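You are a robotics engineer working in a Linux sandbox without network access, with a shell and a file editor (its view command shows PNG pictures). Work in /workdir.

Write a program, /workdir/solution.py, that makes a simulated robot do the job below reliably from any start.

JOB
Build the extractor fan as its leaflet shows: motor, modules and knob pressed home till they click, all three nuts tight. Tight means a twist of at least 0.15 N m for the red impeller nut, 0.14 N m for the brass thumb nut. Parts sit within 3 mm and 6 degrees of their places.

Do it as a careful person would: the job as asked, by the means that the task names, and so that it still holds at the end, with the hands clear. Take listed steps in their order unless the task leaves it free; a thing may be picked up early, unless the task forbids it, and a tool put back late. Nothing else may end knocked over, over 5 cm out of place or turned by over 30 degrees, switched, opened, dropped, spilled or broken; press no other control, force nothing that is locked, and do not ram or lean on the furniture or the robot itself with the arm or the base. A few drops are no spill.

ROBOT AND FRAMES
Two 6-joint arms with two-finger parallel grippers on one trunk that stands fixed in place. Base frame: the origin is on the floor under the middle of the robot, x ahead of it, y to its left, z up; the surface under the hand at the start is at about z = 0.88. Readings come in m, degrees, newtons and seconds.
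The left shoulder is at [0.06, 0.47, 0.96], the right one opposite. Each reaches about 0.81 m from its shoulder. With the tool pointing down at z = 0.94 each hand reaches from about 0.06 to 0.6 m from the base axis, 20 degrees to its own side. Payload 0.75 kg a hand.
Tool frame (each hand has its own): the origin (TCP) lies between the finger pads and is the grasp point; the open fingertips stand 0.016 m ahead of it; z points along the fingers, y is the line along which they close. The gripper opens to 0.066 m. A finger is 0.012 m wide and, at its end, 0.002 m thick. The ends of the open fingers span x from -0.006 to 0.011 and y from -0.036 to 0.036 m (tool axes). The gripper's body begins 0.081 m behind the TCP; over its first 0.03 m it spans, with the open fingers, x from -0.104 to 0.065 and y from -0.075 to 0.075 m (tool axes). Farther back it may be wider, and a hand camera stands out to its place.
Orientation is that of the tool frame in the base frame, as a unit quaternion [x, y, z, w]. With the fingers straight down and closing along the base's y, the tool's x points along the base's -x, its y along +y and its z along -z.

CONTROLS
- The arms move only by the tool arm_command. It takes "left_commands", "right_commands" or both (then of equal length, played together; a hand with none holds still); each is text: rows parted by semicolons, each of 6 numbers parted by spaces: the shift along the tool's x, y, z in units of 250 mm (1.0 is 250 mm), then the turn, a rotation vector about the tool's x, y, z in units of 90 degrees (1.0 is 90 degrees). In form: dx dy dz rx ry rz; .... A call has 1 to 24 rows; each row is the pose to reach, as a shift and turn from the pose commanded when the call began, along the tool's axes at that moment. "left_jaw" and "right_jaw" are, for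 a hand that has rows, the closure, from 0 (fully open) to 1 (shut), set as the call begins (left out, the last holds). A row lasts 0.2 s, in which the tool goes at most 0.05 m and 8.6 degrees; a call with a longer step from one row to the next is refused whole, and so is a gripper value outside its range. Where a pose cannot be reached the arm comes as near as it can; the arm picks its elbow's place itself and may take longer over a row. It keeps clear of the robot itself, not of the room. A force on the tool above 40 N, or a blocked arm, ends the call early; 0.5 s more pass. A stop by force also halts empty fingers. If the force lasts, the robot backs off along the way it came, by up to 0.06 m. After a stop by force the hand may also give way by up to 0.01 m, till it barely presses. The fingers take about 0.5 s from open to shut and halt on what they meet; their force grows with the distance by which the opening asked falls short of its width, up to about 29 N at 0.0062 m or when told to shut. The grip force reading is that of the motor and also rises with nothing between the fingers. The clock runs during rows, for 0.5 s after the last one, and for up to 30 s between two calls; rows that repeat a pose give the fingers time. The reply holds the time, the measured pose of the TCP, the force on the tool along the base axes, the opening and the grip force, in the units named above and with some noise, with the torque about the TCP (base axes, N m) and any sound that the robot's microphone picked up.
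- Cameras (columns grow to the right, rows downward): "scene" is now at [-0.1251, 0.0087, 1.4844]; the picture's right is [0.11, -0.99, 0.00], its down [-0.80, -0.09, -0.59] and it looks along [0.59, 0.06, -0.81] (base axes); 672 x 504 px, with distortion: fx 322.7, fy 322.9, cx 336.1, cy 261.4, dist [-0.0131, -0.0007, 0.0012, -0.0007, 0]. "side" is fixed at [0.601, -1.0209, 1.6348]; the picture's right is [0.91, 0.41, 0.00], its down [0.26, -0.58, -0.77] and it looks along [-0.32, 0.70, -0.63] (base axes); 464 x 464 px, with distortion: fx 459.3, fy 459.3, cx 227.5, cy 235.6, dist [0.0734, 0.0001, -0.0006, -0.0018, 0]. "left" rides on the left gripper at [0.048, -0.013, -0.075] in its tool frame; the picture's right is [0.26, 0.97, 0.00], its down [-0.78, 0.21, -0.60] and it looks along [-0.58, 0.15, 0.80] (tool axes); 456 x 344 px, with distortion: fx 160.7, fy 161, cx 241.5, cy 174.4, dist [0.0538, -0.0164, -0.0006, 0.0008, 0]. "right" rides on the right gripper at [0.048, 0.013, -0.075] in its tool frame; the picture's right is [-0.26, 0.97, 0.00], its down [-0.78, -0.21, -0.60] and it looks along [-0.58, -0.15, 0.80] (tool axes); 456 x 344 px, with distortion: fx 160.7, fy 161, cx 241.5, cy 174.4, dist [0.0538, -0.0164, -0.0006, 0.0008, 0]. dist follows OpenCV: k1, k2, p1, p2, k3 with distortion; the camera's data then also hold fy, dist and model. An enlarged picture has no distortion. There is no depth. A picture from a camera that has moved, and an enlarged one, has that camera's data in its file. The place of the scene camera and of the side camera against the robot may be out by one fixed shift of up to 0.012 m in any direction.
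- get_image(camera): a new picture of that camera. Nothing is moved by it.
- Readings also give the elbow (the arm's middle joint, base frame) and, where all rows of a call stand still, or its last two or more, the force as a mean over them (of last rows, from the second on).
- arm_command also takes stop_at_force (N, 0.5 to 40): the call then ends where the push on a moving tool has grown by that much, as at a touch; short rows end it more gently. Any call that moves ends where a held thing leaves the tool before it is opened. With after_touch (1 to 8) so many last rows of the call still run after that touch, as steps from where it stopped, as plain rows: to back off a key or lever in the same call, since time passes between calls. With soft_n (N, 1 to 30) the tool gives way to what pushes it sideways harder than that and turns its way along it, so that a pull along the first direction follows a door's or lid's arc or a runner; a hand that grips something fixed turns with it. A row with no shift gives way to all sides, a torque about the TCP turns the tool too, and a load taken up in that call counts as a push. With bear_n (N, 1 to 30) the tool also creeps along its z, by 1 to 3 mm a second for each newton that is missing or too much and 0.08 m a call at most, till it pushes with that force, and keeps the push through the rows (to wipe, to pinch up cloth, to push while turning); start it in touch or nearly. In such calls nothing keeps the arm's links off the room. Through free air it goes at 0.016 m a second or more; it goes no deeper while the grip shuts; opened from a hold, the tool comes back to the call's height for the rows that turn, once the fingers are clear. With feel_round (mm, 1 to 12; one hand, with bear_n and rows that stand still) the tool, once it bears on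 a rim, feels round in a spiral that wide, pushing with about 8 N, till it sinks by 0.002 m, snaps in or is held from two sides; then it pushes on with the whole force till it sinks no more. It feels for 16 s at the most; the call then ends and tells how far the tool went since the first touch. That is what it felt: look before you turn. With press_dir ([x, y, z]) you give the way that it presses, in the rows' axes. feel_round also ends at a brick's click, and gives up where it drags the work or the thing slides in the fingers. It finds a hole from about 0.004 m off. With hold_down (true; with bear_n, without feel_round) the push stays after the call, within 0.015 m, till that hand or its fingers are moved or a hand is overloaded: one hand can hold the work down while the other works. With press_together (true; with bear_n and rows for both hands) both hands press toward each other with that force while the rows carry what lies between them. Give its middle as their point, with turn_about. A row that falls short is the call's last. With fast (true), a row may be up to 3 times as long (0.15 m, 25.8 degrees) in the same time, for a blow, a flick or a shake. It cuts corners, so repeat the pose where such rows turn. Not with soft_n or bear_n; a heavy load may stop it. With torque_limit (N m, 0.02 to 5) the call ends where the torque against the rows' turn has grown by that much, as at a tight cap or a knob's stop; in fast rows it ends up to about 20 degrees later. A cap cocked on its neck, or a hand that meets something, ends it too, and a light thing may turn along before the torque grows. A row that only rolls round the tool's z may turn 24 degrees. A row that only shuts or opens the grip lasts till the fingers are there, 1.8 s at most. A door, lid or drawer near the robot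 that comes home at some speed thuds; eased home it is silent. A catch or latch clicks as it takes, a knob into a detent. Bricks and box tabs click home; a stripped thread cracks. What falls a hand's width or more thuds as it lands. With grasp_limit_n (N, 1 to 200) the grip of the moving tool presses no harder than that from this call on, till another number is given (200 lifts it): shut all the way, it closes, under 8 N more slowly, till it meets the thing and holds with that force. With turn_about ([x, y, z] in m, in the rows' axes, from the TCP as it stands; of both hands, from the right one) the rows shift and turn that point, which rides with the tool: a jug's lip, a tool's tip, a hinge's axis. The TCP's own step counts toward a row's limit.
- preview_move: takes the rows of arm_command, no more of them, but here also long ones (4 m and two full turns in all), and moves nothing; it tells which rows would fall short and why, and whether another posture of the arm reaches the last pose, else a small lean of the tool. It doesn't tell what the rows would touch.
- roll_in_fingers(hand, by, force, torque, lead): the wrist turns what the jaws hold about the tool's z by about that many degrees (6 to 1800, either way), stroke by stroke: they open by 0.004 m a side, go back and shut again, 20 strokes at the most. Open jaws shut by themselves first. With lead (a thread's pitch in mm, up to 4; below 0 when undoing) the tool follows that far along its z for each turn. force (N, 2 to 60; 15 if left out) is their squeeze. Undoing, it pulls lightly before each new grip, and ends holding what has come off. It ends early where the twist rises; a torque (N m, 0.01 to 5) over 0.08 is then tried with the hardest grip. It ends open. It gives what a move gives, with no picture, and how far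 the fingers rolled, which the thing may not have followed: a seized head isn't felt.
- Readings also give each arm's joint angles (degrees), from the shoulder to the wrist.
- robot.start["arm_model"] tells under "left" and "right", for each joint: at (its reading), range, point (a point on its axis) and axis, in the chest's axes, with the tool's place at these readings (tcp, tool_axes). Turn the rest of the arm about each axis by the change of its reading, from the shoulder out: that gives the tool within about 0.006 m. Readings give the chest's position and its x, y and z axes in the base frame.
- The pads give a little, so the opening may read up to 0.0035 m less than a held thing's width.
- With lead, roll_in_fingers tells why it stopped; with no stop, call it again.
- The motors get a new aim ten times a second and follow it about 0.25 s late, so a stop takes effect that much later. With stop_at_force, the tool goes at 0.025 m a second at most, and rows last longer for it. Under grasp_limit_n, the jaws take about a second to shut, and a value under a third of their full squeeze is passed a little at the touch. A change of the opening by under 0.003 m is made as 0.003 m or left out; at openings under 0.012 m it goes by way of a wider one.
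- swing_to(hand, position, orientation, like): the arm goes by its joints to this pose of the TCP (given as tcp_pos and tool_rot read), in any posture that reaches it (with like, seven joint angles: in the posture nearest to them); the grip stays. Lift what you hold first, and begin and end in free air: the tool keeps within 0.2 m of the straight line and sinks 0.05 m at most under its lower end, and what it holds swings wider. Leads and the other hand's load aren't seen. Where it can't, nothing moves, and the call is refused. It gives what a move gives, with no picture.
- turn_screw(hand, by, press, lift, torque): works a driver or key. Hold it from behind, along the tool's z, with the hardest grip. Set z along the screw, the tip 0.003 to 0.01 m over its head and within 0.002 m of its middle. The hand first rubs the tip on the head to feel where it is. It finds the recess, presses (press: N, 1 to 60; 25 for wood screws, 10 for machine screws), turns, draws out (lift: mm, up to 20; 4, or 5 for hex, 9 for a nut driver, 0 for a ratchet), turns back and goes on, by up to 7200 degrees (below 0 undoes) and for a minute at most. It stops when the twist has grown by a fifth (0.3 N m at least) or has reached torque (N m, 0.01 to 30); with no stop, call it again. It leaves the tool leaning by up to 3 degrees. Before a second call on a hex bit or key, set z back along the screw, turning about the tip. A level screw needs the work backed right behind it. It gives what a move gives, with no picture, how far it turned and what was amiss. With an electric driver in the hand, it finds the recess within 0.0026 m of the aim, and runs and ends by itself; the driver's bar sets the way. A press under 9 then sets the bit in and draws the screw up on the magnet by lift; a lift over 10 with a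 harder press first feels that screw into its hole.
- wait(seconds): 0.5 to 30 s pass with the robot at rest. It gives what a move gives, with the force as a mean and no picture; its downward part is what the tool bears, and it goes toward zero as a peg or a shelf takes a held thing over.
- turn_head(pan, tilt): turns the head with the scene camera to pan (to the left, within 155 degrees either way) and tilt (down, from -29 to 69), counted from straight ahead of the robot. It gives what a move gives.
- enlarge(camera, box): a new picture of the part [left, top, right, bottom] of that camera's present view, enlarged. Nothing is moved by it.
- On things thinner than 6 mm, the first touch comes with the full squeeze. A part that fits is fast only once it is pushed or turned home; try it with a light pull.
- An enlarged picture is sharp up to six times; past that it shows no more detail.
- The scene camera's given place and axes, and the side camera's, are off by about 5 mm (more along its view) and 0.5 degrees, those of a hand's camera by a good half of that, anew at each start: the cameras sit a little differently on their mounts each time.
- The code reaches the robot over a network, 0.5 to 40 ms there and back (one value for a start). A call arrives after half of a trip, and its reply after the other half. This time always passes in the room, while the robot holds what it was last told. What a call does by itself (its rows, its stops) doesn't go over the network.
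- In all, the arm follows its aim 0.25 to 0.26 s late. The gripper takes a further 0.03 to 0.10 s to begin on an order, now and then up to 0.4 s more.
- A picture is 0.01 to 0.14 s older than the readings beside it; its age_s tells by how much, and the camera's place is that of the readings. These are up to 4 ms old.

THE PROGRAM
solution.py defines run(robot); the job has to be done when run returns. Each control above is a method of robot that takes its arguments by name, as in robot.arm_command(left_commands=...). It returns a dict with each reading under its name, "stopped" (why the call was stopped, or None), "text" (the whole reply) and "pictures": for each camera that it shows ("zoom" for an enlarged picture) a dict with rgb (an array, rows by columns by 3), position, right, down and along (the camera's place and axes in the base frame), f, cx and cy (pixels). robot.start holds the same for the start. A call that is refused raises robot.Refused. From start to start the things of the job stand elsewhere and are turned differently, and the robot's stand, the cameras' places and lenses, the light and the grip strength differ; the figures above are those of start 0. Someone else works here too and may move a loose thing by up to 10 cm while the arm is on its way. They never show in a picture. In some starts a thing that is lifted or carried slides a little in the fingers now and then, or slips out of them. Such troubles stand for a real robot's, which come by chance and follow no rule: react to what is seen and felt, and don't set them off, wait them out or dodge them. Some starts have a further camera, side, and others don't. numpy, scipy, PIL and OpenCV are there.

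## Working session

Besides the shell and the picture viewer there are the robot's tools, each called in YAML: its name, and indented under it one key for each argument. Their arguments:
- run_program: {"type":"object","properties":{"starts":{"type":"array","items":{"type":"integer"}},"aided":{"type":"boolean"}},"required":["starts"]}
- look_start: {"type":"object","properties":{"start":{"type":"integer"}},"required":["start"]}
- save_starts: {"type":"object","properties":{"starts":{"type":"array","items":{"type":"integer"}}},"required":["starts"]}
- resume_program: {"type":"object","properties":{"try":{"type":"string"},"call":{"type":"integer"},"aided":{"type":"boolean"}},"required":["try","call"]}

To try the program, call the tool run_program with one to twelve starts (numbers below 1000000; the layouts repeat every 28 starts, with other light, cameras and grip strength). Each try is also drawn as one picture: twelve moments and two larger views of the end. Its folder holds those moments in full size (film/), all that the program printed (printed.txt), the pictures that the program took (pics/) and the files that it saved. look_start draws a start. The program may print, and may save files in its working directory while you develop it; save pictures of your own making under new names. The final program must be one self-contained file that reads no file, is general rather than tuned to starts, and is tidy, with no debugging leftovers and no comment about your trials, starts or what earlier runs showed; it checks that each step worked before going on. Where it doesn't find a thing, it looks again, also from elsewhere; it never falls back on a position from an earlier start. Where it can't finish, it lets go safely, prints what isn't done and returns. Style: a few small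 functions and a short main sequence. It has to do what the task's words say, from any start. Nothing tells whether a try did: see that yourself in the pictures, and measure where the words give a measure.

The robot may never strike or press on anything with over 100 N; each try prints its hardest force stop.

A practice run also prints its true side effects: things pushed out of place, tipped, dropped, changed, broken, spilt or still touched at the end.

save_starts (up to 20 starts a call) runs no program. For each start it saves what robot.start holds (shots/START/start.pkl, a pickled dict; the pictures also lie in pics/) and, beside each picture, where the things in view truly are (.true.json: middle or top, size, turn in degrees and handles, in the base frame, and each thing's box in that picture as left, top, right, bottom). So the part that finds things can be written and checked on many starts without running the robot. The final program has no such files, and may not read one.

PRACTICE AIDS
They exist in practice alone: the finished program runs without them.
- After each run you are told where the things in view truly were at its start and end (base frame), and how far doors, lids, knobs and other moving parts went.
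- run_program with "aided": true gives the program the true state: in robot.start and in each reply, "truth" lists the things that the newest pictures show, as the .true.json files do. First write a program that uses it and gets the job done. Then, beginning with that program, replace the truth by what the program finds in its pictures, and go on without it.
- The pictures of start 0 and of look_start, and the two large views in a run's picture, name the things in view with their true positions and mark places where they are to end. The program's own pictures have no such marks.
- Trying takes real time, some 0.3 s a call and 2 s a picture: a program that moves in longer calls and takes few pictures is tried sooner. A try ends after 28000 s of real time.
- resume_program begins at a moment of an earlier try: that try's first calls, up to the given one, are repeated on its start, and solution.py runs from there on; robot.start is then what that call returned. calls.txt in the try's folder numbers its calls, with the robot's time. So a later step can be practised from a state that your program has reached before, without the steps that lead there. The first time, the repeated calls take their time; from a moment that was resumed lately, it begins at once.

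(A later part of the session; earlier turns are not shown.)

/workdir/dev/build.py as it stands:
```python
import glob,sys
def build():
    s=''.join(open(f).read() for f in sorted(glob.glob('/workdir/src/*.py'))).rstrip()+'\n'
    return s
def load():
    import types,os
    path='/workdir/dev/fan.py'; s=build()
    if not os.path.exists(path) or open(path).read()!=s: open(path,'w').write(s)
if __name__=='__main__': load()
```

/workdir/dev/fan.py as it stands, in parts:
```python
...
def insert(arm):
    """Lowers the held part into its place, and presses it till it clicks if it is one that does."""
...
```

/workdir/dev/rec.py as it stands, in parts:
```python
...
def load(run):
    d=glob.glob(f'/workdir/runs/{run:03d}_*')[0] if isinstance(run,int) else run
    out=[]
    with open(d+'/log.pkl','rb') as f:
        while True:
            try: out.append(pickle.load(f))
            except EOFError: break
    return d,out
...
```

```bash
cd /workdir && cat src/g_rig.py
```

```text
# ---------------------------------------------------------------- the robot and what it knows of itself

class Trouble(Exception):
    """A step went wrong."""


class Rig:
    """The robot, with one running estimate of its joints' offsets, its head's error and the housing's place."""

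    def __init__(self, robot):
        self.robot, self.reply = robot, robot.start
        self.lenses = {name: View(picture) for name, picture in robot.start["pictures"].items()}
        self.arms = [Arm(self, "left"), Arm(self, "right")]
        self.housing, self.parts = open_housing(), fan_parts()
        self.cover = next(part for part in self.parts if part.name == "cover")
        self.board, self.leaflet = None, None
        self.clicks = 0
        self.mishaps = []  # poses of the tool in which taking hold went wrong
        joints = [0.8, 1.0, 1.0, 1.8, 1.5, 2.0]
        self.doubt = np.diag([*joints, *joints, 0.5, 0.5, 0.5, 8 * MM, 8 * MM, 8 * MM, 0, 0, 0])

    def call(self, name, **options):
        try:
            reply = getattr(self.robot, name)(**options)
        except self.robot.Refused as refusal:
            raise Trouble(f"{name} was refused: {refusal}") from None
        sounds = " ".join(line for line in reply["text"].splitlines() if line.startswith("heard"))
        self.clicks += sounds.count("snap") - sounds.count("pop")
        if "left_tcp_pos" in reply:
            self.reply = reply
        return reply

    def picture(self, camera, lens, points=None):
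        if points is None:
            return self.call("get_image", camera=camera)["pictures"][camera]
        uv = lens.project(points)
        half = lens.size / 2 * np.clip((np.ptp(uv, axis=0) / lens.size).max() * 1.1, 0.16, 0.99)
        middle = np.clip((uv.min(0) + uv.max(0)) / 2, half, lens.size - half)
        box = [int(v) for v in (*(middle - half), *(middle + half))]
        return self.call("enlarge", camera=camera, box=box)["pictures"]["zoom"]

    def view(self, points=None):
        """A picture of the scene camera; with points, an enlarged one that takes them in."""
        lens = self.lenses["scene"]
        view = View(self.picture("scene", lens, points), lens.camera)
        view.tint = lens.tint
        return view

    def others(self, *left_out):
        """The shapes and poses of the things that may hide another."""
        for arm in self.arms:
            if arm.held:
                arm.held.T = arm.T @ arm.load
        return [(p.shape, p.T) for p in (self.housing, *self.parts) if p.T is not None and p not in left_out]

    @property
    def mounted(self):
        return [part for part in self.parts if part.mounted and part.T is not None]

    @property
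    def clicks_due(self):
        return sum(part.done and part.fixing == "click" for part in self.parts)

    def move_housing(self, T):
        for part in self.mounted:
            part.T = T @ inv(self.housing.T) @ part.T
        self.housing.T = T

    def close_housing(self):
        """From now on the cover, and all that is under it, counts as the housing."""
        for part in self.mounted:
            part.T = None
        T, self.housing = self.housing.T, closed_housing()
        self.housing.T = T

    def doubt_housing(self, turn, move):
        """The housing may have shifted by so many degrees and millimetres."""
        spread = self.doubt @ self.doubt.T + np.diag(np.r_[np.zeros(18), turn, move * MM, move * MM] ** 2)
        self.doubt = np.linalg.cholesky(spread)

    def effects(self, eye, arm=None, q=None):
        """How each unknown shifts the housing as a camera at eye sees it."""
        effects = np.zeros((6, 21))
        if arm:
            first = 6 * self.arms.index(arm)
            effects[:, first:first + 6] = -arm.chain.jacobian(q, eye)
        else:
            effects[:, 12:18] = -np.eye(6)
        effects[:, 18] = [*Z, *np.radians(np.cross(Z, eye - self.housing.T[:3, 3]))]
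        effects[3:5, 19:] = np.eye(2)
        return effects

    def sight_housing(self, views, arm=None, least=0.45):
        """Fits the housing in a camera's views and learns from it. Gives its pose as that camera sees it."""
        eye, before = views[0].eye.copy(), views[0].camera
        effects = self.effects(eye, arm, views[0].q + arm.offsets if arm else None)
        spread = np.hstack([effects @ self.doubt, leeway(0.15, 0.6) if arm else leeway(0.03, 1.0)])
        fit = register(views, self.housing.shape, self.housing.T, spread, eye, self.others(self.housing))
        if fit.score < least or fit.count < 60:
            return None
        change = self.doubt @ fit.z[:21]
        self.doubt = self.doubt @ np.linalg.cholesky(inv(fit.information)[:21, :21])
        for each, offsets in zip(self.arms, change[:12].reshape(2, 6)):
            each.offsets = each.offsets + offsets
        head = self.lenses["scene"]
        head.camera = nudged(head.camera, head.eye, change[12:18])
        self.move_housing(nudged(self.housing.T, self.housing.T[:3, 3], np.r_[0, 0, change[18:], 0]))
        for view in views:
            view.camera = arm.placed(view).camera if arm else head.camera
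        return views[0].camera @ inv(before) @ fit.T


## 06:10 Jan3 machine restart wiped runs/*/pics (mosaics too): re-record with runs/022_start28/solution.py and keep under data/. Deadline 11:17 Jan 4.
## Runs 025/026: sliding under load sticks (needs 10mm excess). Tilt 8deg + inset 3.5 + touch + Arm.glide (unloaded, shoulder locked) 7mm + push = 10/16 in. Module shape now bevelled().
## Run 027: impeller: tilt entry 2/4; hard failed pushes with leaned tool pivot the part 2.5deg each (wrist yields) -> light touches, Arm.bear for clicks, guard on wrist pitch.
## Run 028: capacitor end-on (lean +34) hides foot -> bias 2mm; housing fit from wide view only is ~0.8mm off. Plan: penalise lean>12, joint wide+zoom fit, look at contact, many gentle pecks.
## Run 029: with joint fit (vision good to .3mm) gentle pecks still 2/48 => real clearance ~0.1mm; need tilt entry / firm push. Test bed: resume 023_start0 call 370 (upside-down green never clicks), see runs/029_start0/solution.py
## Runs 030/031: snap barrier starts at the mouth (10N -> 3.5mm above home); firm 20N push went in from 1.2mm off; tilt 10/inset 1.5/glide 5 toward the shoulder 4/4. dev/tr.py RUN names a b prints true poses.
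## Run 032 (start5 from ck318): capacitor, timer, cover, brass nut 1 all OK first try. Truth foot_top_z: floor 893, wall 915, nut 968 -> model heights +1. Fingers slip round brass nut at ~.15-.32 Nm. cks 032_start5: 362,389,412,539(1 brass),561(fail: nut slipped)
## Run 033: knob clicks (home 80). Heights fixed (FLOOR 4, WALL 26, hub r19). ALL STEPS WORKED ONCE. Runs 034/035 = new mosaics (starts 28-41), copy to data/.
## Design recovery: survey keeps old T (part.sure flag); look_at -> recognise in hand view if poor; nut on thread -> continue screwing; snaps/pops counters + reseat(); tighten until 3 readings>=.22; near threshold 2.5; check part at home after each mount.
## 08:30 Jan3: mosaics packed in data/mosaicNN.pkl (dev/mosaic.py)
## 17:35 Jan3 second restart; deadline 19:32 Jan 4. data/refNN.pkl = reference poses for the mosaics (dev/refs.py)
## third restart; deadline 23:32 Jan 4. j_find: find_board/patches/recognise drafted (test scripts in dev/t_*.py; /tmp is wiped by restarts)
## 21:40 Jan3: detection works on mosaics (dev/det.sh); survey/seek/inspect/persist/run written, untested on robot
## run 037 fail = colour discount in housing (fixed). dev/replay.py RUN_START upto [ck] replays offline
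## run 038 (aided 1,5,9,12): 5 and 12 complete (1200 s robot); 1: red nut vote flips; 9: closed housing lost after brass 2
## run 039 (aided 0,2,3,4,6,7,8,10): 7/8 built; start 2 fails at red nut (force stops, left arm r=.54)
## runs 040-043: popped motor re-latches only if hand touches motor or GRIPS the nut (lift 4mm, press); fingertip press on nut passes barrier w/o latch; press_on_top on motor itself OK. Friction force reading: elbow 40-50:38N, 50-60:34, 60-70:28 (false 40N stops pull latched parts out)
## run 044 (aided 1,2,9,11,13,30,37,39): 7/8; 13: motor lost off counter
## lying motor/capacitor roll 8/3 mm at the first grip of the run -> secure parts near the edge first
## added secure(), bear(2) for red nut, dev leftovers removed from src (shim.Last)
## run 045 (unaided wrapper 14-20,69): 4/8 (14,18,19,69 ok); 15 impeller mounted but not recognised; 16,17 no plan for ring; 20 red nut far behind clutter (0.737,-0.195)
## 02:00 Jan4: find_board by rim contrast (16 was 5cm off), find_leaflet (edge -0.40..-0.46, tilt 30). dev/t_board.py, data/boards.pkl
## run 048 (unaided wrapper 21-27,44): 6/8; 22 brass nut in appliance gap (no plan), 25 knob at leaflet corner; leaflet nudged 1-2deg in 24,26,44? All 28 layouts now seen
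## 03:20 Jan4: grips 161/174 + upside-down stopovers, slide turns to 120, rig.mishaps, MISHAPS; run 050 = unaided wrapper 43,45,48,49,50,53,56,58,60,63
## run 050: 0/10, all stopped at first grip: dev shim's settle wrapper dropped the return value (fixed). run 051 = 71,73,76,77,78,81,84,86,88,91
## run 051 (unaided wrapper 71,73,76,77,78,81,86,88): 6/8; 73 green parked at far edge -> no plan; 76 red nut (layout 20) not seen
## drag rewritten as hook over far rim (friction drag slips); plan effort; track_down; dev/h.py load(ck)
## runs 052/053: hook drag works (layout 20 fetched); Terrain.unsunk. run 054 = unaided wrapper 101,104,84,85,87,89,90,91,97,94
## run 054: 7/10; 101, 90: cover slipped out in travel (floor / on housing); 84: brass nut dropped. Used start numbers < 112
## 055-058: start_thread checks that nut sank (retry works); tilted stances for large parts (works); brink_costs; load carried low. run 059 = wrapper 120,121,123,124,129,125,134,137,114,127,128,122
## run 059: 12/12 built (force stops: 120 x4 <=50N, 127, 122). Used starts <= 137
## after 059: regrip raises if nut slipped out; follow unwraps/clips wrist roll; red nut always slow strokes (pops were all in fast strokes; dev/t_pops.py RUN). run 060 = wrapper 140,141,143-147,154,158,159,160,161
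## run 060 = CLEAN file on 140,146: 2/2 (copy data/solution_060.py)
```

```bash
cd /workdir && sed -n '/^def calibrate/,$p' src/h_room.py; sed -n '/^class Grip/,/^class Part/p' src/c_parts.py; grep -n -A12 "def red_nut\|def brass_nut\|def finger_shape" src/c_parts.py | head -80; grep -n "nut" src/c_parts.py
```

```text
def calibrate(arm):
    """Learns the camera's place from the fingers, and the joints' offsets from a few views of the housing."""
    rig, sightings = arm.rig, 0
    poses = vantages(arm, apply(rig.housing.T, 0.02 * Z), (0.12, 0.16, 0.2))
    poses = poses[poses[:, 2, 3] > BOARD + 0.125]
    park(rig, arm)
    for k in range(4):
        joints = arm.chain.joints(poses)
        spreads = [rig.effects(T[:3, 3], arm, q) @ rig.doubt / np.repeat([[0.15], [0.6 * MM]], 3, 0) for T, q in zip(poses, joints)]
        worth = [np.linalg.slogdet(s @ s.T + np.eye(6))[1] for s in spreads] - abs(joints - arm.q).max(1) / 80
        travel(arm, poses[np.argmax(worth)], gap=WIDEST)
        if k == 0:
            find_mount(arm)
            take_tint(rig, arm.blank(), arm.view())
        sightings += rig.sight_housing([arm.view(rig.housing.corners)], arm) is not None
    if sightings < 3:
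        raise Trouble(f"the {arm.side} camera does not show the housing")
    arm.calibrated = True


def find_mount(arm):
    fingers = finger_shape(arm.gap)
    view = arm.view(apply(arm.T, fingers.edges[fingers.edges[:, 2] > -0.025, :3]))
    view.screens = []
    fit = register([view], fingers, view.tool, leeway(0.3, 2.5), view.eye, keep=5)
    if fit.score < 0.35:
        raise Trouble(f"the {arm.side} camera does not show the fingers")
    arm.mount = inv(fit.T) @ view.camera


class Grip:
    """A pose of the tool in a part's frame: the pads lie on a point, and the tool leans from the part's axis."""

    DEPTH = 11

    def __init__(self, point, direction, width, lean, pad=PAD_MIDDLE, roll=0):
        self.point, self.width, self.lean = np.array(point) * MM, width * MM, abs(roll) or lean
        self.opening, self.ajar = self.width + 16 * MM, self.width + 7 * MM
        turn = rot(Z * direction) @ rot(X * roll) @ rot(Y * lean) @ DOWN
        self.T = pose(turn, self.point - turn @ [pad, 0, self.DEPTH + 2 * bool(roll)] * MM)

    def at(self, T):
        """This grip as it really came out."""
        grip = copy(self)
        grip.T = T
        return grip


SLIGHT, STEEP, FROM_BEHIND = (0, 12, 24, 34), (40, 46, 54), (70, 90, 110, 128)


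def leaning(point, direction, width, leans=SLIGHT):
    return [Grip(point, direction, width, lean) for lean in sorted({*leans, *(-lean for lean in leans)})]


def side_grips(widths, high, middle, low, length=None):
    """Grips for a part that may stand, lie or be upside down; widths go round it in quarter turns."""
    grips, long = [], high - middle > 5
    for k, width in enumerate(widths):
        grips += leaning((0, 0, high), 90 * k, width, SLIGHT + STEEP)
        grips += leaning((0, 0, middle), 90 * k, width, (SLIGHT + STEEP) * long + FROM_BEHIND)
        grips += leaning((0, 0, low), 90 * k, width, (78, 90, 102) * long + (134, 146, 161, 174))
        grips += leaning((0, 0, high), 90 * k, width, (78, 90, 102) * long)
        if length:
            leans = (0, 12, -12, 25, -25, 40, -40) if len(widths) > 1 else (0,)
            grips += [Grip((0, 0, length / 2), 90 * k, length, lean, pad, roll)
                      for lean in leans for roll in (90, -90) for pad in ((-1, 8) if long else (PAD_MIDDLE,))]
    return grips


def nut_grips(width, height):
    """The first one has the nut on the tool's axis, for turning it."""
    others = [grip for grip in side_grips([width], 0.63 * height, 0.5 * height, 0.4 * height, height) if grip.lean]
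    return [Grip((0, 0, 0.63 * height), 0, width, 0, pad=0), *others]


def hub_grips(z):
    return [grip for direction in range(0, 360, 20) for grip in leaning((*SEAT, z + 60), direction, 38)]


def open_housing():
    walls = [((x, y, 20), 0) for x in (-45, 0, 45) for y in (-63.5, 63.5)]
    walls += [((x, y, 20), 90) for x in (-88.5, 88.5) for y in (-25, 0, 25)]
    grips = [grip for point, a in walls for flip in (0, 180) for grip in leaning(point, a + flip, 3)]
    return Part("housing", "white", housing_shape(), grips, folds=1)


def closed_housing():
    return Part("housing", "white", cover_shape(housing_shape(), WALL), hub_grips(WALL), folds=1)


def fan_parts():
    """The parts, in the order in which they go on."""
    ring = Shape(3).tube(52, 0, 47.6, hole=48.7)
    humidity = Shape(1.5).bevelled(14, 9, 43, 0.7)
    timer = Shape(1.5).bevelled(14, 9, 58.3, 0.7).tube(3, 58.3, 85)
    return [
        Part("duct ring", "grey", ring, leaning((0, 50.4, 37), 0, 3.3), (*SEAT, FLOOR), 13),
        Part("motor", "steel", motor_shape(), side_grips([44], 15, 12, 9), (*SEAT, FLOOR), 7, "click", top=23, straddle=22),
        Part("impeller", "black", impeller_shape(), leaning((0, 0, 22), 0, 31.5), (*SEAT, 28), 38),
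        Part("red nut", "red", cap_shape(12.05, 14.8), nut_grips(24, 14.8), (*SEAT, 56), 9, "thread", marks=end_mark(0, 2.4, 8)),
        Part("humidity module", "green", humidity, side_grips([18, 28], 33, 23, 10, 43), (*GREEN_SOCKET, FLOOR), 7, "click", 2, 43,
             marks=label_marks()),
        Part("capacitor", "yellow", capacitor_shape(), side_grips([20], 33, 23, 10, 42), (*ROUND_SOCKET, FLOOR), 7, "click", top=42,
             marks=end_mark(42, 5, 8)),
        Part("timer module", "blue", timer, side_grips([18, 28], 48, 34, 12), (*BLUE_SOCKET, FLOOR), 7, "click", 2, 58, 10),
        Part("cover", "white", cover_shape(Shape(3), 0), hub_grips(0), (0, 0, WALL), 16, folds=1),
        *(Part("brass nut", "brass", brass_nut_shape(), nut_grips(22, 13), (*at, 79), 12, "thread") for at in STUDS),
        Part("knob", "blue", cap_shape(9.05, 14), side_grips([18], 8.8, 7, 5.5, 14), (*BLUE_SOCKET, 80), 9, "click", top=14,
             marks=end_mark(0, 2, 6))]


46:def brass_nut_shape():
47-    return Shape(1).tube(11, 0.5, 12.2, hole=3.3, rims=(0,)).tube(10.3, 12.2, 13, hole=3.3, rims=(1,), sides=False)
48-
49-
50-def cap_shape(r, height):
51-    return Shape(1).tube(r, 0, height - 1.5, rims=(0,)).tube(0.93 * r, height - 1.5, height, rims=(1,), sides=False)
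52-
53-
54-def capacitor_shape():
55-    s = Shape(1.5).tube(8.9, 0, 1, rims=(0,), sides=False).tube(10, 1, 41)
56-    return s.tube(8.9, 41, 42, rims=(1,), sides=False).circle(7.1, 42.1)
57-
58-
--
79:def finger_shape(gap, pieces=(0, 1, 2)):
80-    s = Shape(1.5)
81-    for side in (-1, 1):
82-        sections = finger_sections(gap, side)
83-        for k in pieces:
84-            s.block(np.vstack(sections[k:k + 2]), [(0, 1), (0, 4), (2, 6)] if k == 0 else [])
85-    return s
86-
87-
88-def tip_on(point, turn):
89-    """The pose of the tool, turned so, that has the lower corner of the fingertips on a point."""
90-    return pose(turn, point - min((turn @ [x, 0, FINGERTIP] * MM for x in TIP_EDGES), key=lambda tip: tip[2]))
91-
46:def brass_nut_shape():
173:        """Whether that pose is the part's place in the housing; a nut may still be up on its thread."""
218:def nut_grips(width, height):
219:    """The first one has the nut on the tool's axis, for turning it."""
248:        Part("red nut", "red", cap_shape(12.05, 14.8), nut_grips(24, 14.8), (*SEAT, 56), 9, "thread", marks=end_mark(0, 2.4, 8)),
255:        *(Part("brass nut", "brass", brass_nut_shape(), nut_grips(22, 13), (*at, 79), 12, "thread") for at in STUDS),
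```

```bash
cd /workdir && cat dev/shim.py dev/tr.py dev/t_pops.py dev/h.py; ls runs/061_start143 | head -40
```

```text
"""Development helpers: truth -> poses, logging, checkpoints."""
from fan import *
import fan, pickle, glob, os, sys, time
from rec import Rec
NAMES={'grey duct ring':'duct ring','fan motor':'motor','black impeller':'impeller','red impeller nut':'red nut','green humidity module':'humidity module','yellow capacitor':'capacitor','blue timer module':'timer module','fan cover':'cover','brass thumb nut':'brass nut','blue timer knob':'knob','fan housing':'housing'}
_log=None
def log(*a):
    global _log
    if _log is None: _log=open('log.txt','a')
    print(*a,file=_log,flush=True)
def from_truth(rig,tr=None):
    tr=tr or rig.robot.start['truth']
    free=[rig.housing,*rig.parts]
    for t in tr:
        if t['name']=='fan parts board': rig.board=shift([*t['centre'][:2],BOARD])
        p=next((p for p in free if p.name==NAMES.get(t['name'])),None)
        if p:
            free.remove(p);R=rot(Z*t['yaw'])@rot(X*t['tilt']*(t['tilt']>60));p.T=pose(R,t['centre']-R@p.middle)
    rig.housing.T[2,3]=BOARD
def save(rig,tag=''):
    r=rig.robot;rig.robot=None
    pickle.dump(rig,open(f'ck_{r.n+getattr(rig,"base",0):04d}{tag}.pkl','wb'));rig.robot=r
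def restore(robot,path):
    rig=pickle.load(open(path,'rb'));rig.robot=robot;rig.reply=robot.start;rig.base=int(os.path.basename(path)[3:7]);rig.__dict__.setdefault('clicks',0);rig.__dict__.setdefault('mishaps',[]);rig.__dict__.setdefault('leaflet',rig.board@shift(-0.405*Y))
    h,ps=(closed_housing if rig.parts[7].mounted else open_housing)(),fan_parts()
    for old,new in zip([rig.housing,*rig.parts],[h,*ps]):
        old.__dict__.update({k:v for k,v in new.__dict__.items() if k not in('T','mounted','votes','done')});old.__dict__.setdefault('votes',0)
    return rig
def mm(v): return np.round(np.asarray(v)*1e3,1)
def off(A,B):
    "B relative to A: mm, deg"
    D=inv(A)@B;return '%s mm %s deg'%(mm(D[:3,3]),rotvec(D).round(1))
_vinit=View.__init__
def _init(s,picture,*a,**k): _vinit(s,picture,*a,**k);s.src=picture
def _get(s): return {k:v for k,v in s.__dict__.items() if k not in('rgb','dx','dy','_fields')}
def _set(s,d): _vinit(s,d['src']);s.__dict__.update(d)
View.__init__,View.__getstate__,View.__setstate__=_init,_get,_set
class Replay:
    class Refused(Exception): pass
    def __init__(s,run):
        import rec
        s.d,s.log=rec.load(run);s.n=0;s.pics={n:f for n,f,*_ in rec.shots(run)}
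        s.start=dict(s.log[0][3]);s.start['pictures']={c:rec.picture(f'{s.d}/pics/000_{c}.png') for c in s.start['pictures']} if os.path.exists(s.d+'/pics/000_scene.png') else {}
    def __getattr__(s,name):
        import rec
        def call(**kw):
            s.n+=1;n,nm,k,r,t=s.log[s.n];assert nm==name,(s.n,nm,name)
            r=dict(r)
            if r.get('pictures'): r['pictures']={c:rec.picture(s.pics[n]) for c in r['pictures']}
            return r
        return call
FITS=[]
def keep_fits(store=None):
    "records every register() call"
    plain=fan.register
    def register(views,shape,T,spread,pivot=None,others=(),**k):
        args=pickle.dumps((views,shape,T,spread,pivot,list(others),k));F=plain(views,shape,T,spread,pivot,others,**k)
        FITS.append((args,F.T,F.score))
        if store: pickle.dump((args,F.T,F.score),open(store%len(FITS),'wb'))
        return F
    fan.register=register
def trace(pictures=False):
    "logs the main steps"
    class Last: fit=None;colour=0;merits=[]
    def keep(name,put):
        f=getattr(fan,name)
        def g(*a,**k):
            r=f(*a,**k);put(r);return r
        setattr(fan,name,g)
    keep('register',lambda r:setattr(Last,'fit',r));keep('colour_match',lambda r:setattr(Last,'colour',r));keep('merit',Last.merits.append)
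    keep('look_from_above',lambda r:Last.merits.clear())
    tw=[];rl=fan.roll
    def roll(arm,deg,*a,**k):
        r=rl(arm,deg,*a,**k)
        tw.append(arm.reading('moment')[2]) if deg==8 else tw.clear()
        return r
    fan.roll=roll
    def wrap_(name,after):
        f=getattr(fan,name)
        def g(*a,**k):
            rig=getattr(a[0],'rig',a[0]);pre='%s'
            try: r=f(*a,**k)
            except Trouble as e:
                if not getattr(e,'logged',0): log('#%d %.0f'%(num(rig),rig.reply['clock']),'TROUBLE',name,e,'%.2f'%Last.fit.score if Last.fit else '')
                e.logged=1;raise
            t=after(r,*a,**k)
            if t is not None: log('#%d %.0f'%(num(rig),rig.reply['clock']),name,t)
            return r
        setattr(fan,name,g);globals()[name]=g
    wrap_('look_at',lambda r,arm,part:'%s %s %.2f c%.2f n=%d at %s up %s'%(arm.side[0],part.name,Last.fit.score,Last.colour,Last.fit.count,mm(part.centre),part.T[:3,2].round(2)))
    def lih(r,arm):
        N=inv(arm.grip.nominal);return '%.2f n=%d gap %.1f %s'%(Last.fit.score,Last.fit.count,arm.gap*1e3,off(N,arm.held.aligned(arm.load,N)))
    wrap_('look_in_hand',lih)
    at=Grip.at
    def at2(s,T):
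        g=at(s,T);g.nominal=getattr(s,'nominal',s.T);return g
    Grip.at=at2
    wrap_('height_above',lambda r,arm,tool:'%s'%mm((arm.T@arm.load-tool@arm.load)[:3,3]))
    wrap_('dip_in',lambda r,arm,tool,k:'%s'%mm((r-tool)[:2,3]))
    wrap_('plan',lambda r,rig,part,*a:r and '%s: %s lean %d h %.0f q %s stop %s'%(part.name,r[0].side,r[1].lean,r[1].point[2]*1e3,r[0].chain.joints(r[2]).round(),r[3] is not None and mm(r[3][:3,3])))
    wrap_('plan_slide',lambda r,rig,part:r and '%s: %s lean %d %s'%(part.name,r[0].side,r[1].lean,off(rig.housing.T,r[2])))
    wrap_('plan_aside',lambda r,rig,part:r and '%s: %s'%(part.name,r[1].name))
    wrap_('plan_move',lambda r,rig,part,*a:r and '%s: %s lean %d to %s up %s'%(part.name,r[0].side,r[2].lean,mm(r[4][:3,3]),r[4][:3,2].round(1)))
    wrap_('slide',lambda r,arm,grip,goal:off(goal,arm.rig.housing.T))
    wrap_('take_hold',lambda r,arm,part,*a:'gap %.1f'%(arm.gap*1e3))
    wrap_('place_seen',lambda r,arm:'%.2f %s'%(Last.fit.score,off(r,arm.held.aligned(arm.T@arm.load,r))))
    wrap_('enter',lambda r,arm,*a:'')
    wrap_('insert',lambda r,arm:'clicks %d'%arm.rig.clicks)
    wrap_('press',lambda r,arm,f,*a:'%d %s at %s F %s clicks %d'%(f,a,mm(arm.T[:3,3]),arm.reading('wrist_force').round(),arm.rig.clicks))
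    wrap_('regrip',lambda r,arm,nut,f:'h %.1f sc %.2f gap %.1f clicks %d %s'%(r*1e3,Last.fit.score,arm.gap*1e3,arm.rig.clicks,truth_of(arm.rig,nut.name+',housing')))
    wrap_('tighten',lambda r,arm,nut:'%s %s'%(r,np.array(tw)))
    def pt(rig,part):
        if part.T is None: return part.name+' none'
        ts=[t for t in rig.truth if NAMES.get(t['name'])==part.name];t=min(ts,key=lambda t:norm(t['centre']-part.centre)) if ts else None
        return '%s %s up %s v%.1f'%(part.name,mm(part.centre).astype(int),part.T[:3,2].round(2),part.votes)+(' err %s t%d'%(mm(part.centre-t['centre']).round().astype(int),t['tilt']) if t else '')
    wrap_('locate',lambda r,rig,look,views,part:'%s %s'%(r,pt(rig,part)))
    wrap_('recognise',lambda r,rig,view,part,p:log('   rec %s %.2f'%(part.name,r[0])))
    wrap_('inspect',lambda r,rig,part:'%s m%d %s'%(pt(rig,part),part.mounted,np.round([Last.merits[0],max(Last.merits[1:],default=0)],2)))
    wrap_('has_moved',lambda r,rig,part:part.name if r else None)
    wrap_('look_from_above',lambda r,rig,t,p,*a:'%s at %s q %s'%(r.side,mm(p.mean(0)).astype(int),r.q.round()))
    wrap_('let_go',lambda r,arm:None)
    def ck(r,rig,*a): save(rig);return 'DONE '+(a[0].name if a else '')+' real %.0f cpu %.0f'%(time.time()-rig.robot._t0,time.process_time())
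    wrap_('get_ready',ck);wrap_('build_on',ck)
    for n in 'reseat mount survey set_down travel look_at_housing screw start_thread press_on_top'.split(): wrap_(n,lambda r,*a,**k:None)
    old=Rig.sight_housing
    def sh(s,views,arm=None,**k):
        H=s.housing.T;T=old(s,views,arm,**k)
        log('   housing',arm and arm.side,T is not None and '%.2f n=%d %s'%(Last.fit.score,Last.fit.count,off(H,T)));return T
    Rig.sight_housing=sh
    st=Arm.settle
    def settle(s,T,*a,**k):
        n=s.rig.robot.n;m=mm((s.T-T)[:3,3]);r=st(s,T,*a,**k);log('   settle',mm((s.T-T)[:3,3]),'in',s.rig.robot.n-n);return r
    Arm.settle=settle
    call=Rig.call
    def rc(s,name,**k):
        r=call(s,name,**k);s.truth=r.get('truth') or getattr(s,'truth',[]);t=[l[:110] for l in r['text'].splitlines() if l.startswith(('heard','stopped')) or 'out of reach' in l]
        if t: log('#%d'%num(s),'  >',t)
        return r
    Rig.call=rc
def num(rig): return rig.robot.n+getattr(rig,'base',0)
def orient(rig,part):
    "lying or tilted parts: pose from a scene zoom near the true place"
    c=part.centre;v=rig.view(c+np.array([[1,1,1],[-1,-1,-1],[1,-1,0],[-1,1,0]])*part.radius*1.3)
    hyp=[rot(Z*a)@rot(X*t) for a in range(0,360,20) for t in((90,) if part.lying else(0,35))]
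    F=max((register([v],part.shape,pose(R,c-R@part.middle),leeway(8,np.array([4,4,1.5])),others=rig.others(part),keep=1) for R in hyp),key=lambda f:f.score)
    part.T=F.T;check_ends(v,part,rig.others(part));log('orient',part.name,'%.2f'%F.score,part.T[:3,2].round(2),'votes %.2f'%part.votes)
def begin(robot):
    robot=Rec(robot);rig=Rig(robot);from_truth(rig);trace()
    for a in rig.arms: park(a)
    tr=robot.get_image(camera='scene')['truth']
    tr=tr+[t for t in robot.start['truth'] if 'centre' in t and not any(norm(np.subtract(t['centre'],u['centre']))<.004 for u in tr if 'centre' in u)]
    from_truth(rig,tr)
    rig.doubt_housing(2,10);rig.sight_housing([rig.view(rig.housing.corners)])
    for a in rig.arms: calibrate(a);park(a)
    for t in tr:
        for p in rig.parts:
            if p.T is not None and t['name'] in NAMES and norm(p.centre-t['centre'])<1e-3 and t['tilt']>15:
                p.lying=t['tilt']>60;orient(rig,p)
    save(rig);return rig
def note(rig,tag=''):
    r=rig.reply;log('  >',tag,'#%d'%(rig.robot.n+getattr(rig,'base',0)),[l for l in r['text'].splitlines() if not l.startswith(('left_','right_','chest','head','clock','left joints','right joints','stops so far'))])
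def truth_of(rig,name):
    r=rig.reply;return ' '.join('%s%s y%d t%d'%(n[:5],mm(t['centre']).astype(int),t['yaw'],t['tilt']) for n in name.split(',') for t in r.get('truth',[]) if NAMES.get(t['name'])==n)
def run_views(run,ck):
    "{call: placed View} for the hand pictures of a run, with the calibration of a checkpoint"
    import rec
    rig=pickle.load(open(glob.glob(f'/workdir/runs/{ck}')[0],'rb'));out={}
    for n,f,last,r,kw in rec.shots(glob.glob(f'/workdir/runs/{run}*')[0]):
        if kw['camera'] in('left','right'):
            def make(f=f,last=last,kw=kw):
                arm=rig.arms[kw['camera']=='right'];v=View(rec.picture(f),screens=[(finger_shape(last[arm.side+'_finger_gap']),np.eye(4))])
                v.q=arm.chain.joints(v.given@inv(arm.given_mount));return arm.placed(v)
            out[n]=make
    return rig,out

def whole(robot,ck=None,tries=4):
    "the whole job with logs; from a checkpoint if one is given"
    fan.persist.__kwdefaults__["tries"]=tries
    robot=Rec(robot);trace();fan.print=lambda *a:(log('PRINT',*a),0 if 'again' in str(a[0]) else print(*a))
    if ck:
        rig=restore(robot,glob.glob('/workdir/runs/'+ck)[0]);fan.Rig=lambda r:(setattr(fan,'Rig',Rig),rig)[1];fan.get_ready=lambda rig:None
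        b=fan.build_on;fan.build_on=lambda rig,part:part.done or b(rig,part)
    try: fan.run(robot)
    except Exception:
        import traceback;log(traceback.format_exc());print('CRASH',traceback.format_exc()[-150:])
"tr.py RUN part a b : true poses after the arm calls"
import sys;exec(open('/workdir/dev/env.py').read())
import rec
d,L=rec.load(f'/workdir/runs/{sys.argv[1]}')
for n,name,kw,r,t in L:
    if name[0]=='a' and int(sys.argv[3])<=n<=int(sys.argv[4]):
        s='left' if 'left_commands' in kw else 'right'
        print(n,*['%s y%d t%d'%((np.array(t['centre'])*1e3).astype(int),t['yaw'],t['tilt']) for w in sys.argv[2].split(',') for t in r.get('truth',[]) if w in t['name']],'F',np.round(r[s+'_wrist_force']).astype(int),r[s+'_moment'],'g%.1f'%(r[s+'_finger_gap']*1e3),*[l for l in r['text'].splitlines() if l.startswith('heard')])
import glob,pickle,numpy as np,sys
sys.path.insert(0,'/workdir/dev')
import rec
for d in sorted(glob.glob('/workdir/runs/0*_start*')):
    if d.split('/')[-1][:3]<sys.argv[1]:continue
    try: _,log=rec.load(d)
    except Exception as e: continue
    st=[i for i,l in enumerate(log) if l[2] and l[2].get('grasp_limit_n')==9]
    if not st: continue
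    r=log[st[0]][3];s='left' if 'left_commands' in log[st[0]][2] else 'right'
    if r[s+'_finger_gap']<.0217: continue
    out=[]
    for i,(n,nm,k,r,t) in enumerate(log):
        if i and 'pop' in ' '.join(l for l in r['text'].splitlines() if l.startswith('heard')):
            strokes=sum(1 for l in log[st[0]:i+1] if l[2].get('grasp_limit_n')==20)
            rows=len(k.get(s+'_commands','').split(';'))
            out.append('#%d s%d r%d %s q5 %.0f'%(n,strokes,rows,{a[:6]:b for a,b in k.items() if 'commands' not in a},r[s+'_joint angles'][6]))
    print(d.split('/')[-1],s[0],np.round(log[st[0]][3][s+'_joint angles'])[[3,4,5]],' | '.join(out))
exec(open('/workdir/dev/env.py').read())
import shim
def load(f):
    class R: start=None
    reply=pickle.load(open(f,'rb')).reply;rig=shim.restore(R,f);rig.reply=reply;return rig
from shim import mm
calls.txt
ck_0050.pkl
ck_0120.pkl
ck_0172.pkl
ck_0270.pkl
ck_0455.pkl
ck_0542.pkl
ck_0595.pkl
ck_0667.pkl
ck_0705.pkl
ck_0829.pkl
ck_0971.pkl
ck_0998.pkl
film
film.png
log.pkl
log.txt
pics
printed.txt
solution.py
```

```bash
cd /workdir && cat > dev/t_ecc.py <<'E'
import glob,numpy as np,sys
sys.path.insert(0,'/workdir/dev')
import rec
from scipy.spatial.transform import Rotation as R
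for d in sorted(g for a in sys.argv[1:] for g in glob.glob(f'/workdir/runs/{a}*')):
    _,log=rec.load(d);L=[l for l in log if l[1]=='arm_command'];out=[]
    for a,b,c in zip(L,L[1:],L[2:]):
        k=b[2];s='left' if 'left_commands' in k else 'right'
        if k.get('torque_limit')==.09 and k[s+'_commands'].count(';')==23 and a[3][s+'_joint angles'][6]*b[3][s+'_joint angles'][6]<0 and b[3][s+'_finger_gap']>.022 and c[2].get('torque_limit'):
            T=R.from_quat(a[3][s+'_tool_rot']).as_matrix();dv=T.T@(np.array(b[3][s+'_tcp_pos'])-a[3][s+'_tcp_pos'])*1e3
            out.append('%4.1f,%4.1f%s'%(dv[0],dv[1],'P' if 'heard: pop' in b[3]['text'] else 'p' if 'heard: pop' in c[3]['text'] else ' '));side=s
    print(d[-3:],side[0],' | '.join(out))
E
python dev/t_ecc.py 061; grep -n "regrip" runs/061_start143/log.txt | head -12
```

```text
141 r  0.1, 0.1  |  0.3, 0.1  |  0.9, 0.3  |  0.6, 0.2  |  0.9, 0.0  |  0.1,-0.1  | -0.1,-0.1 
143 r  0.9,-0.1  |  1.0, 0.6p |  2.1, 1.0p |  2.2, 0.8p |  1.1, 0.3  |  1.7, 0.4  |  1.0, 0.6 
144 r  0.5,-0.0  |  1.5, 0.8p |  0.5, 1.1P |  1.0, 0.1  |  0.9, 0.4  |  1.5, 0.1  |  0.5,-0.1 
145 l  0.7, 0.2  |  1.1, 0.1  |  0.6, 0.1  |  1.2, 0.2  |  1.4, 0.7  | -0.0,-0.3  |  0.1, 0.1 
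147 l -0.4,-0.2  |  0.4,-0.2  |  1.6, 0.1p |  0.4, 0.1  |  1.0, 0.2  |  0.5, 0.0  |  1.0, 0.0 
154 r  0.4,-0.2  |  0.7, 0.1  |  0.0, 0.1  |  1.1, 0.4  |  1.1, 0.6  |  1.5, 0.9  |  0.5, 0.0 
158 r  1.2, 0.5P |  0.0, 0.1  |  0.7,-0.0  | -0.5,-0.4  | -1.1,-0.0  | -0.2,-0.2  |  1.7, 0.4 
159 r  0.3,-0.1  |  0.7, 0.6P |  0.4, 0.3  |  0.8, 0.0  |  0.2,-0.2  | -0.0,-0.4  |  1.3, 0.5 
160 r  1.2, 0.5  |  1.8, 1.1P |  0.0, 0.2  |  0.8, 0.2  |  0.2, 0.3  |  0.1,-0.3  |  0.2,-0.0 
161 r -0.1,-0.2  |  0.8, 0.2  |  0.3,-0.3  | -0.1,-0.1  |  0.2,-0.1  |  0.3,-0.3  |  0.1,-0.2 
163 r  2.7, 2.3p |  0.5, 0.1  |  1.0, 0.2  |  1.1, 0.3  |  1.0, 0.4  |  1.1, 0.1  |  2.8, 1.1 
164 r  0.6, 0.2  |  0.4, 0.2  |  0.8, 0.5  |  1.5, 0.4  |  0.3,-0.0  |  1.1,-0.3  |  0.6, 0.2 
237:#340 404 regrip h 7.0 sc 0.63 gap 23.0 clicks 1 
239:#351 425 regrip h 5.6 sc 0.66 gap 23.0 clicks 1 
243:#361 444 regrip h 4.9 sc 0.67 gap 23.2 clicks 1 
247:#378 474 regrip h 3.7 sc 0.68 gap 23.0 clicks 1 
250:#389 495 regrip h 2.6 sc 0.62 gap 23.0 clicks 0 
254:#407 517 regrip h 2.8 sc 0.69 gap 22.7 clicks 1 
256:#417 540 regrip h 1.8 sc 0.68 gap 22.7 clicks 1 
258:#430 565 regrip h 0.7 sc 0.68 gap 22.7 clicks 1 
261:#444 586 regrip h -0.0 sc 0.66 gap 22.4 clicks 1 
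458:#742 1009 regrip h 6.1 sc 0.63 gap 20.8 clicks 4 
460:#750 1022 regrip h 5.4 sc 0.63 gap 20.5 clicks 4 
462:#761 1040 regrip h 4.5 sc 0.64 gap 20.5 clicks 4 
```

```bash
cd /workdir && cat dev/replay.py dev/env.py; sed -n 225,240p runs/061_start143/log.txt | cut -c1-150; cat shots/0/pics/000_scene.true.json | head -c 600
```

```text
"replay.py RUN_START [upto]: replays a recorded run offline with the present code (while the calls stay the same)"
import sys;exec(open('/workdir/dev/env.py').read())
import shim
class End(BaseException): pass
def replay(run,upto,ck=None,quiet=True):
    d=glob.glob(f'/workdir/runs/{run}')[0];r=shim.Replay(d)
    class R:
        Refused=r.Refused;start=r.start;_t0=time.time()
        n=property(lambda s:r.n)
        def __getattr__(s,name):
            def call(**k):
                if r.n>=upto: raise End
                return getattr(r,name)(**k)
            return call
    robot=R();shim.log=(lambda *a:0) if quiet else print
    if not hasattr(fan,'_traced'): shim.trace();fan._traced=1
    shim.save=lambda *a:0
    if ck:
        rig=shim.restore(robot,glob.glob(f'/workdir/runs/{ck}' if '/' in str(ck) else f'{d}/ck_{ck:04d}*')[0])
        if '/' not in str(ck): r.n=ck;rig.base=0;rig.reply=[l[3] for l in r.log[:ck+1] if 'left_tcp_pos' in l[3]][-1]
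    else: rig=Rig(robot)
    try:
        if not ck: fan.persist(rig,fan.get_ready)
        for p in rig.parts:
            if not p.done: fan.persist(rig,fan.build_on,p)
    except End: pass
    return rig
if __name__=='__main__': replay(sys.argv[1],int(sys.argv[2]),int(sys.argv[3]) if sys.argv[3:] else None,False)
import sys; sys.path.insert(0,'/workdir/dev')
import build; build.load()
from fan import *
import fan
from rec import *; from vis import *
import time
np.set_printoptions(suppress=True,precision=2,linewidth=160)
#322 379 look_in_hand 0.76 n=80 gap 22.4 [-0.9  0.   1.8] mm [ 0.1 -0.1  0. ] deg
   housing right 0.64 n=887 [-0.1  0.5 -0.2] mm [ 0.1 -0.   0. ] deg
#323 379 place_seen 0.64 [ 3.1 -0.3 26.1] mm [-0.  -0.9  0. ] deg
   settle [1.6 0.6 0.7] in 1
#325 381 look_in_hand 0.77 n=80 gap 22.4 [-0.9 -0.   1.7] mm [ 0.1 -0.2  0. ] deg
   housing right 0.64 n=832 [ 0.1  0.4 -0.2] mm [0.1 0.  0. ] deg
#326 381 place_seen 0.64 [-0.7  1.8 21.7] mm [ 0.6 -0.2  0. ] deg
   settle [-0.   0.7 -2.3] in 1
#332   > ['heard: pop']
#332 394 height_above [1.2 0.4 6.9]
#333   > ['heard: snap']
   housing right 0.72 n=673 [-0.3  0.2  0.2] mm [-0.1 -0.  -0. ] deg
#340 404 regrip h 7.0 sc 0.63 gap 23.0 clicks 1 
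   housing right 0.72 n=680 [ 0.1 -0.1  0.3] mm [-0.1 -0.  -0.2] deg
#351 425 regrip h 5.6 sc 0.66 gap 23.0 clicks 1 
#354   > ['heard: pop']
{"time_s": 0.0, "things": [{"name": "fan housing", "centre": [0.332, 0.02, 0.934], "size": [0.18, 0.13, 0.091], "yaw": -90.0, "tilt": 0, "foot_top_z": [0.889, 0.98], "box": [310, 210, 395, 279]}, {"name": "grey duct ring", "centre": [0.377, -0.155, 0.913], "size": [0.104, 0.104, 0.048], "yaw": -90.0, "tilt": 0, "foot_top_z": [0.889, 0.937], "box": [407, 213, 459, 261]}, {"name": "black impeller", "centre": [0.384, -0.284, 0.903], "size": [0.085, 0.087, 0.028], "yaw": -90.0, "tilt": 0, "foot_top_z": [0.889, 0.917], "box": [468, 229, 506, 260]}, {"name": "fan cover", "centre": [0.388, 0.356, 0.9
```

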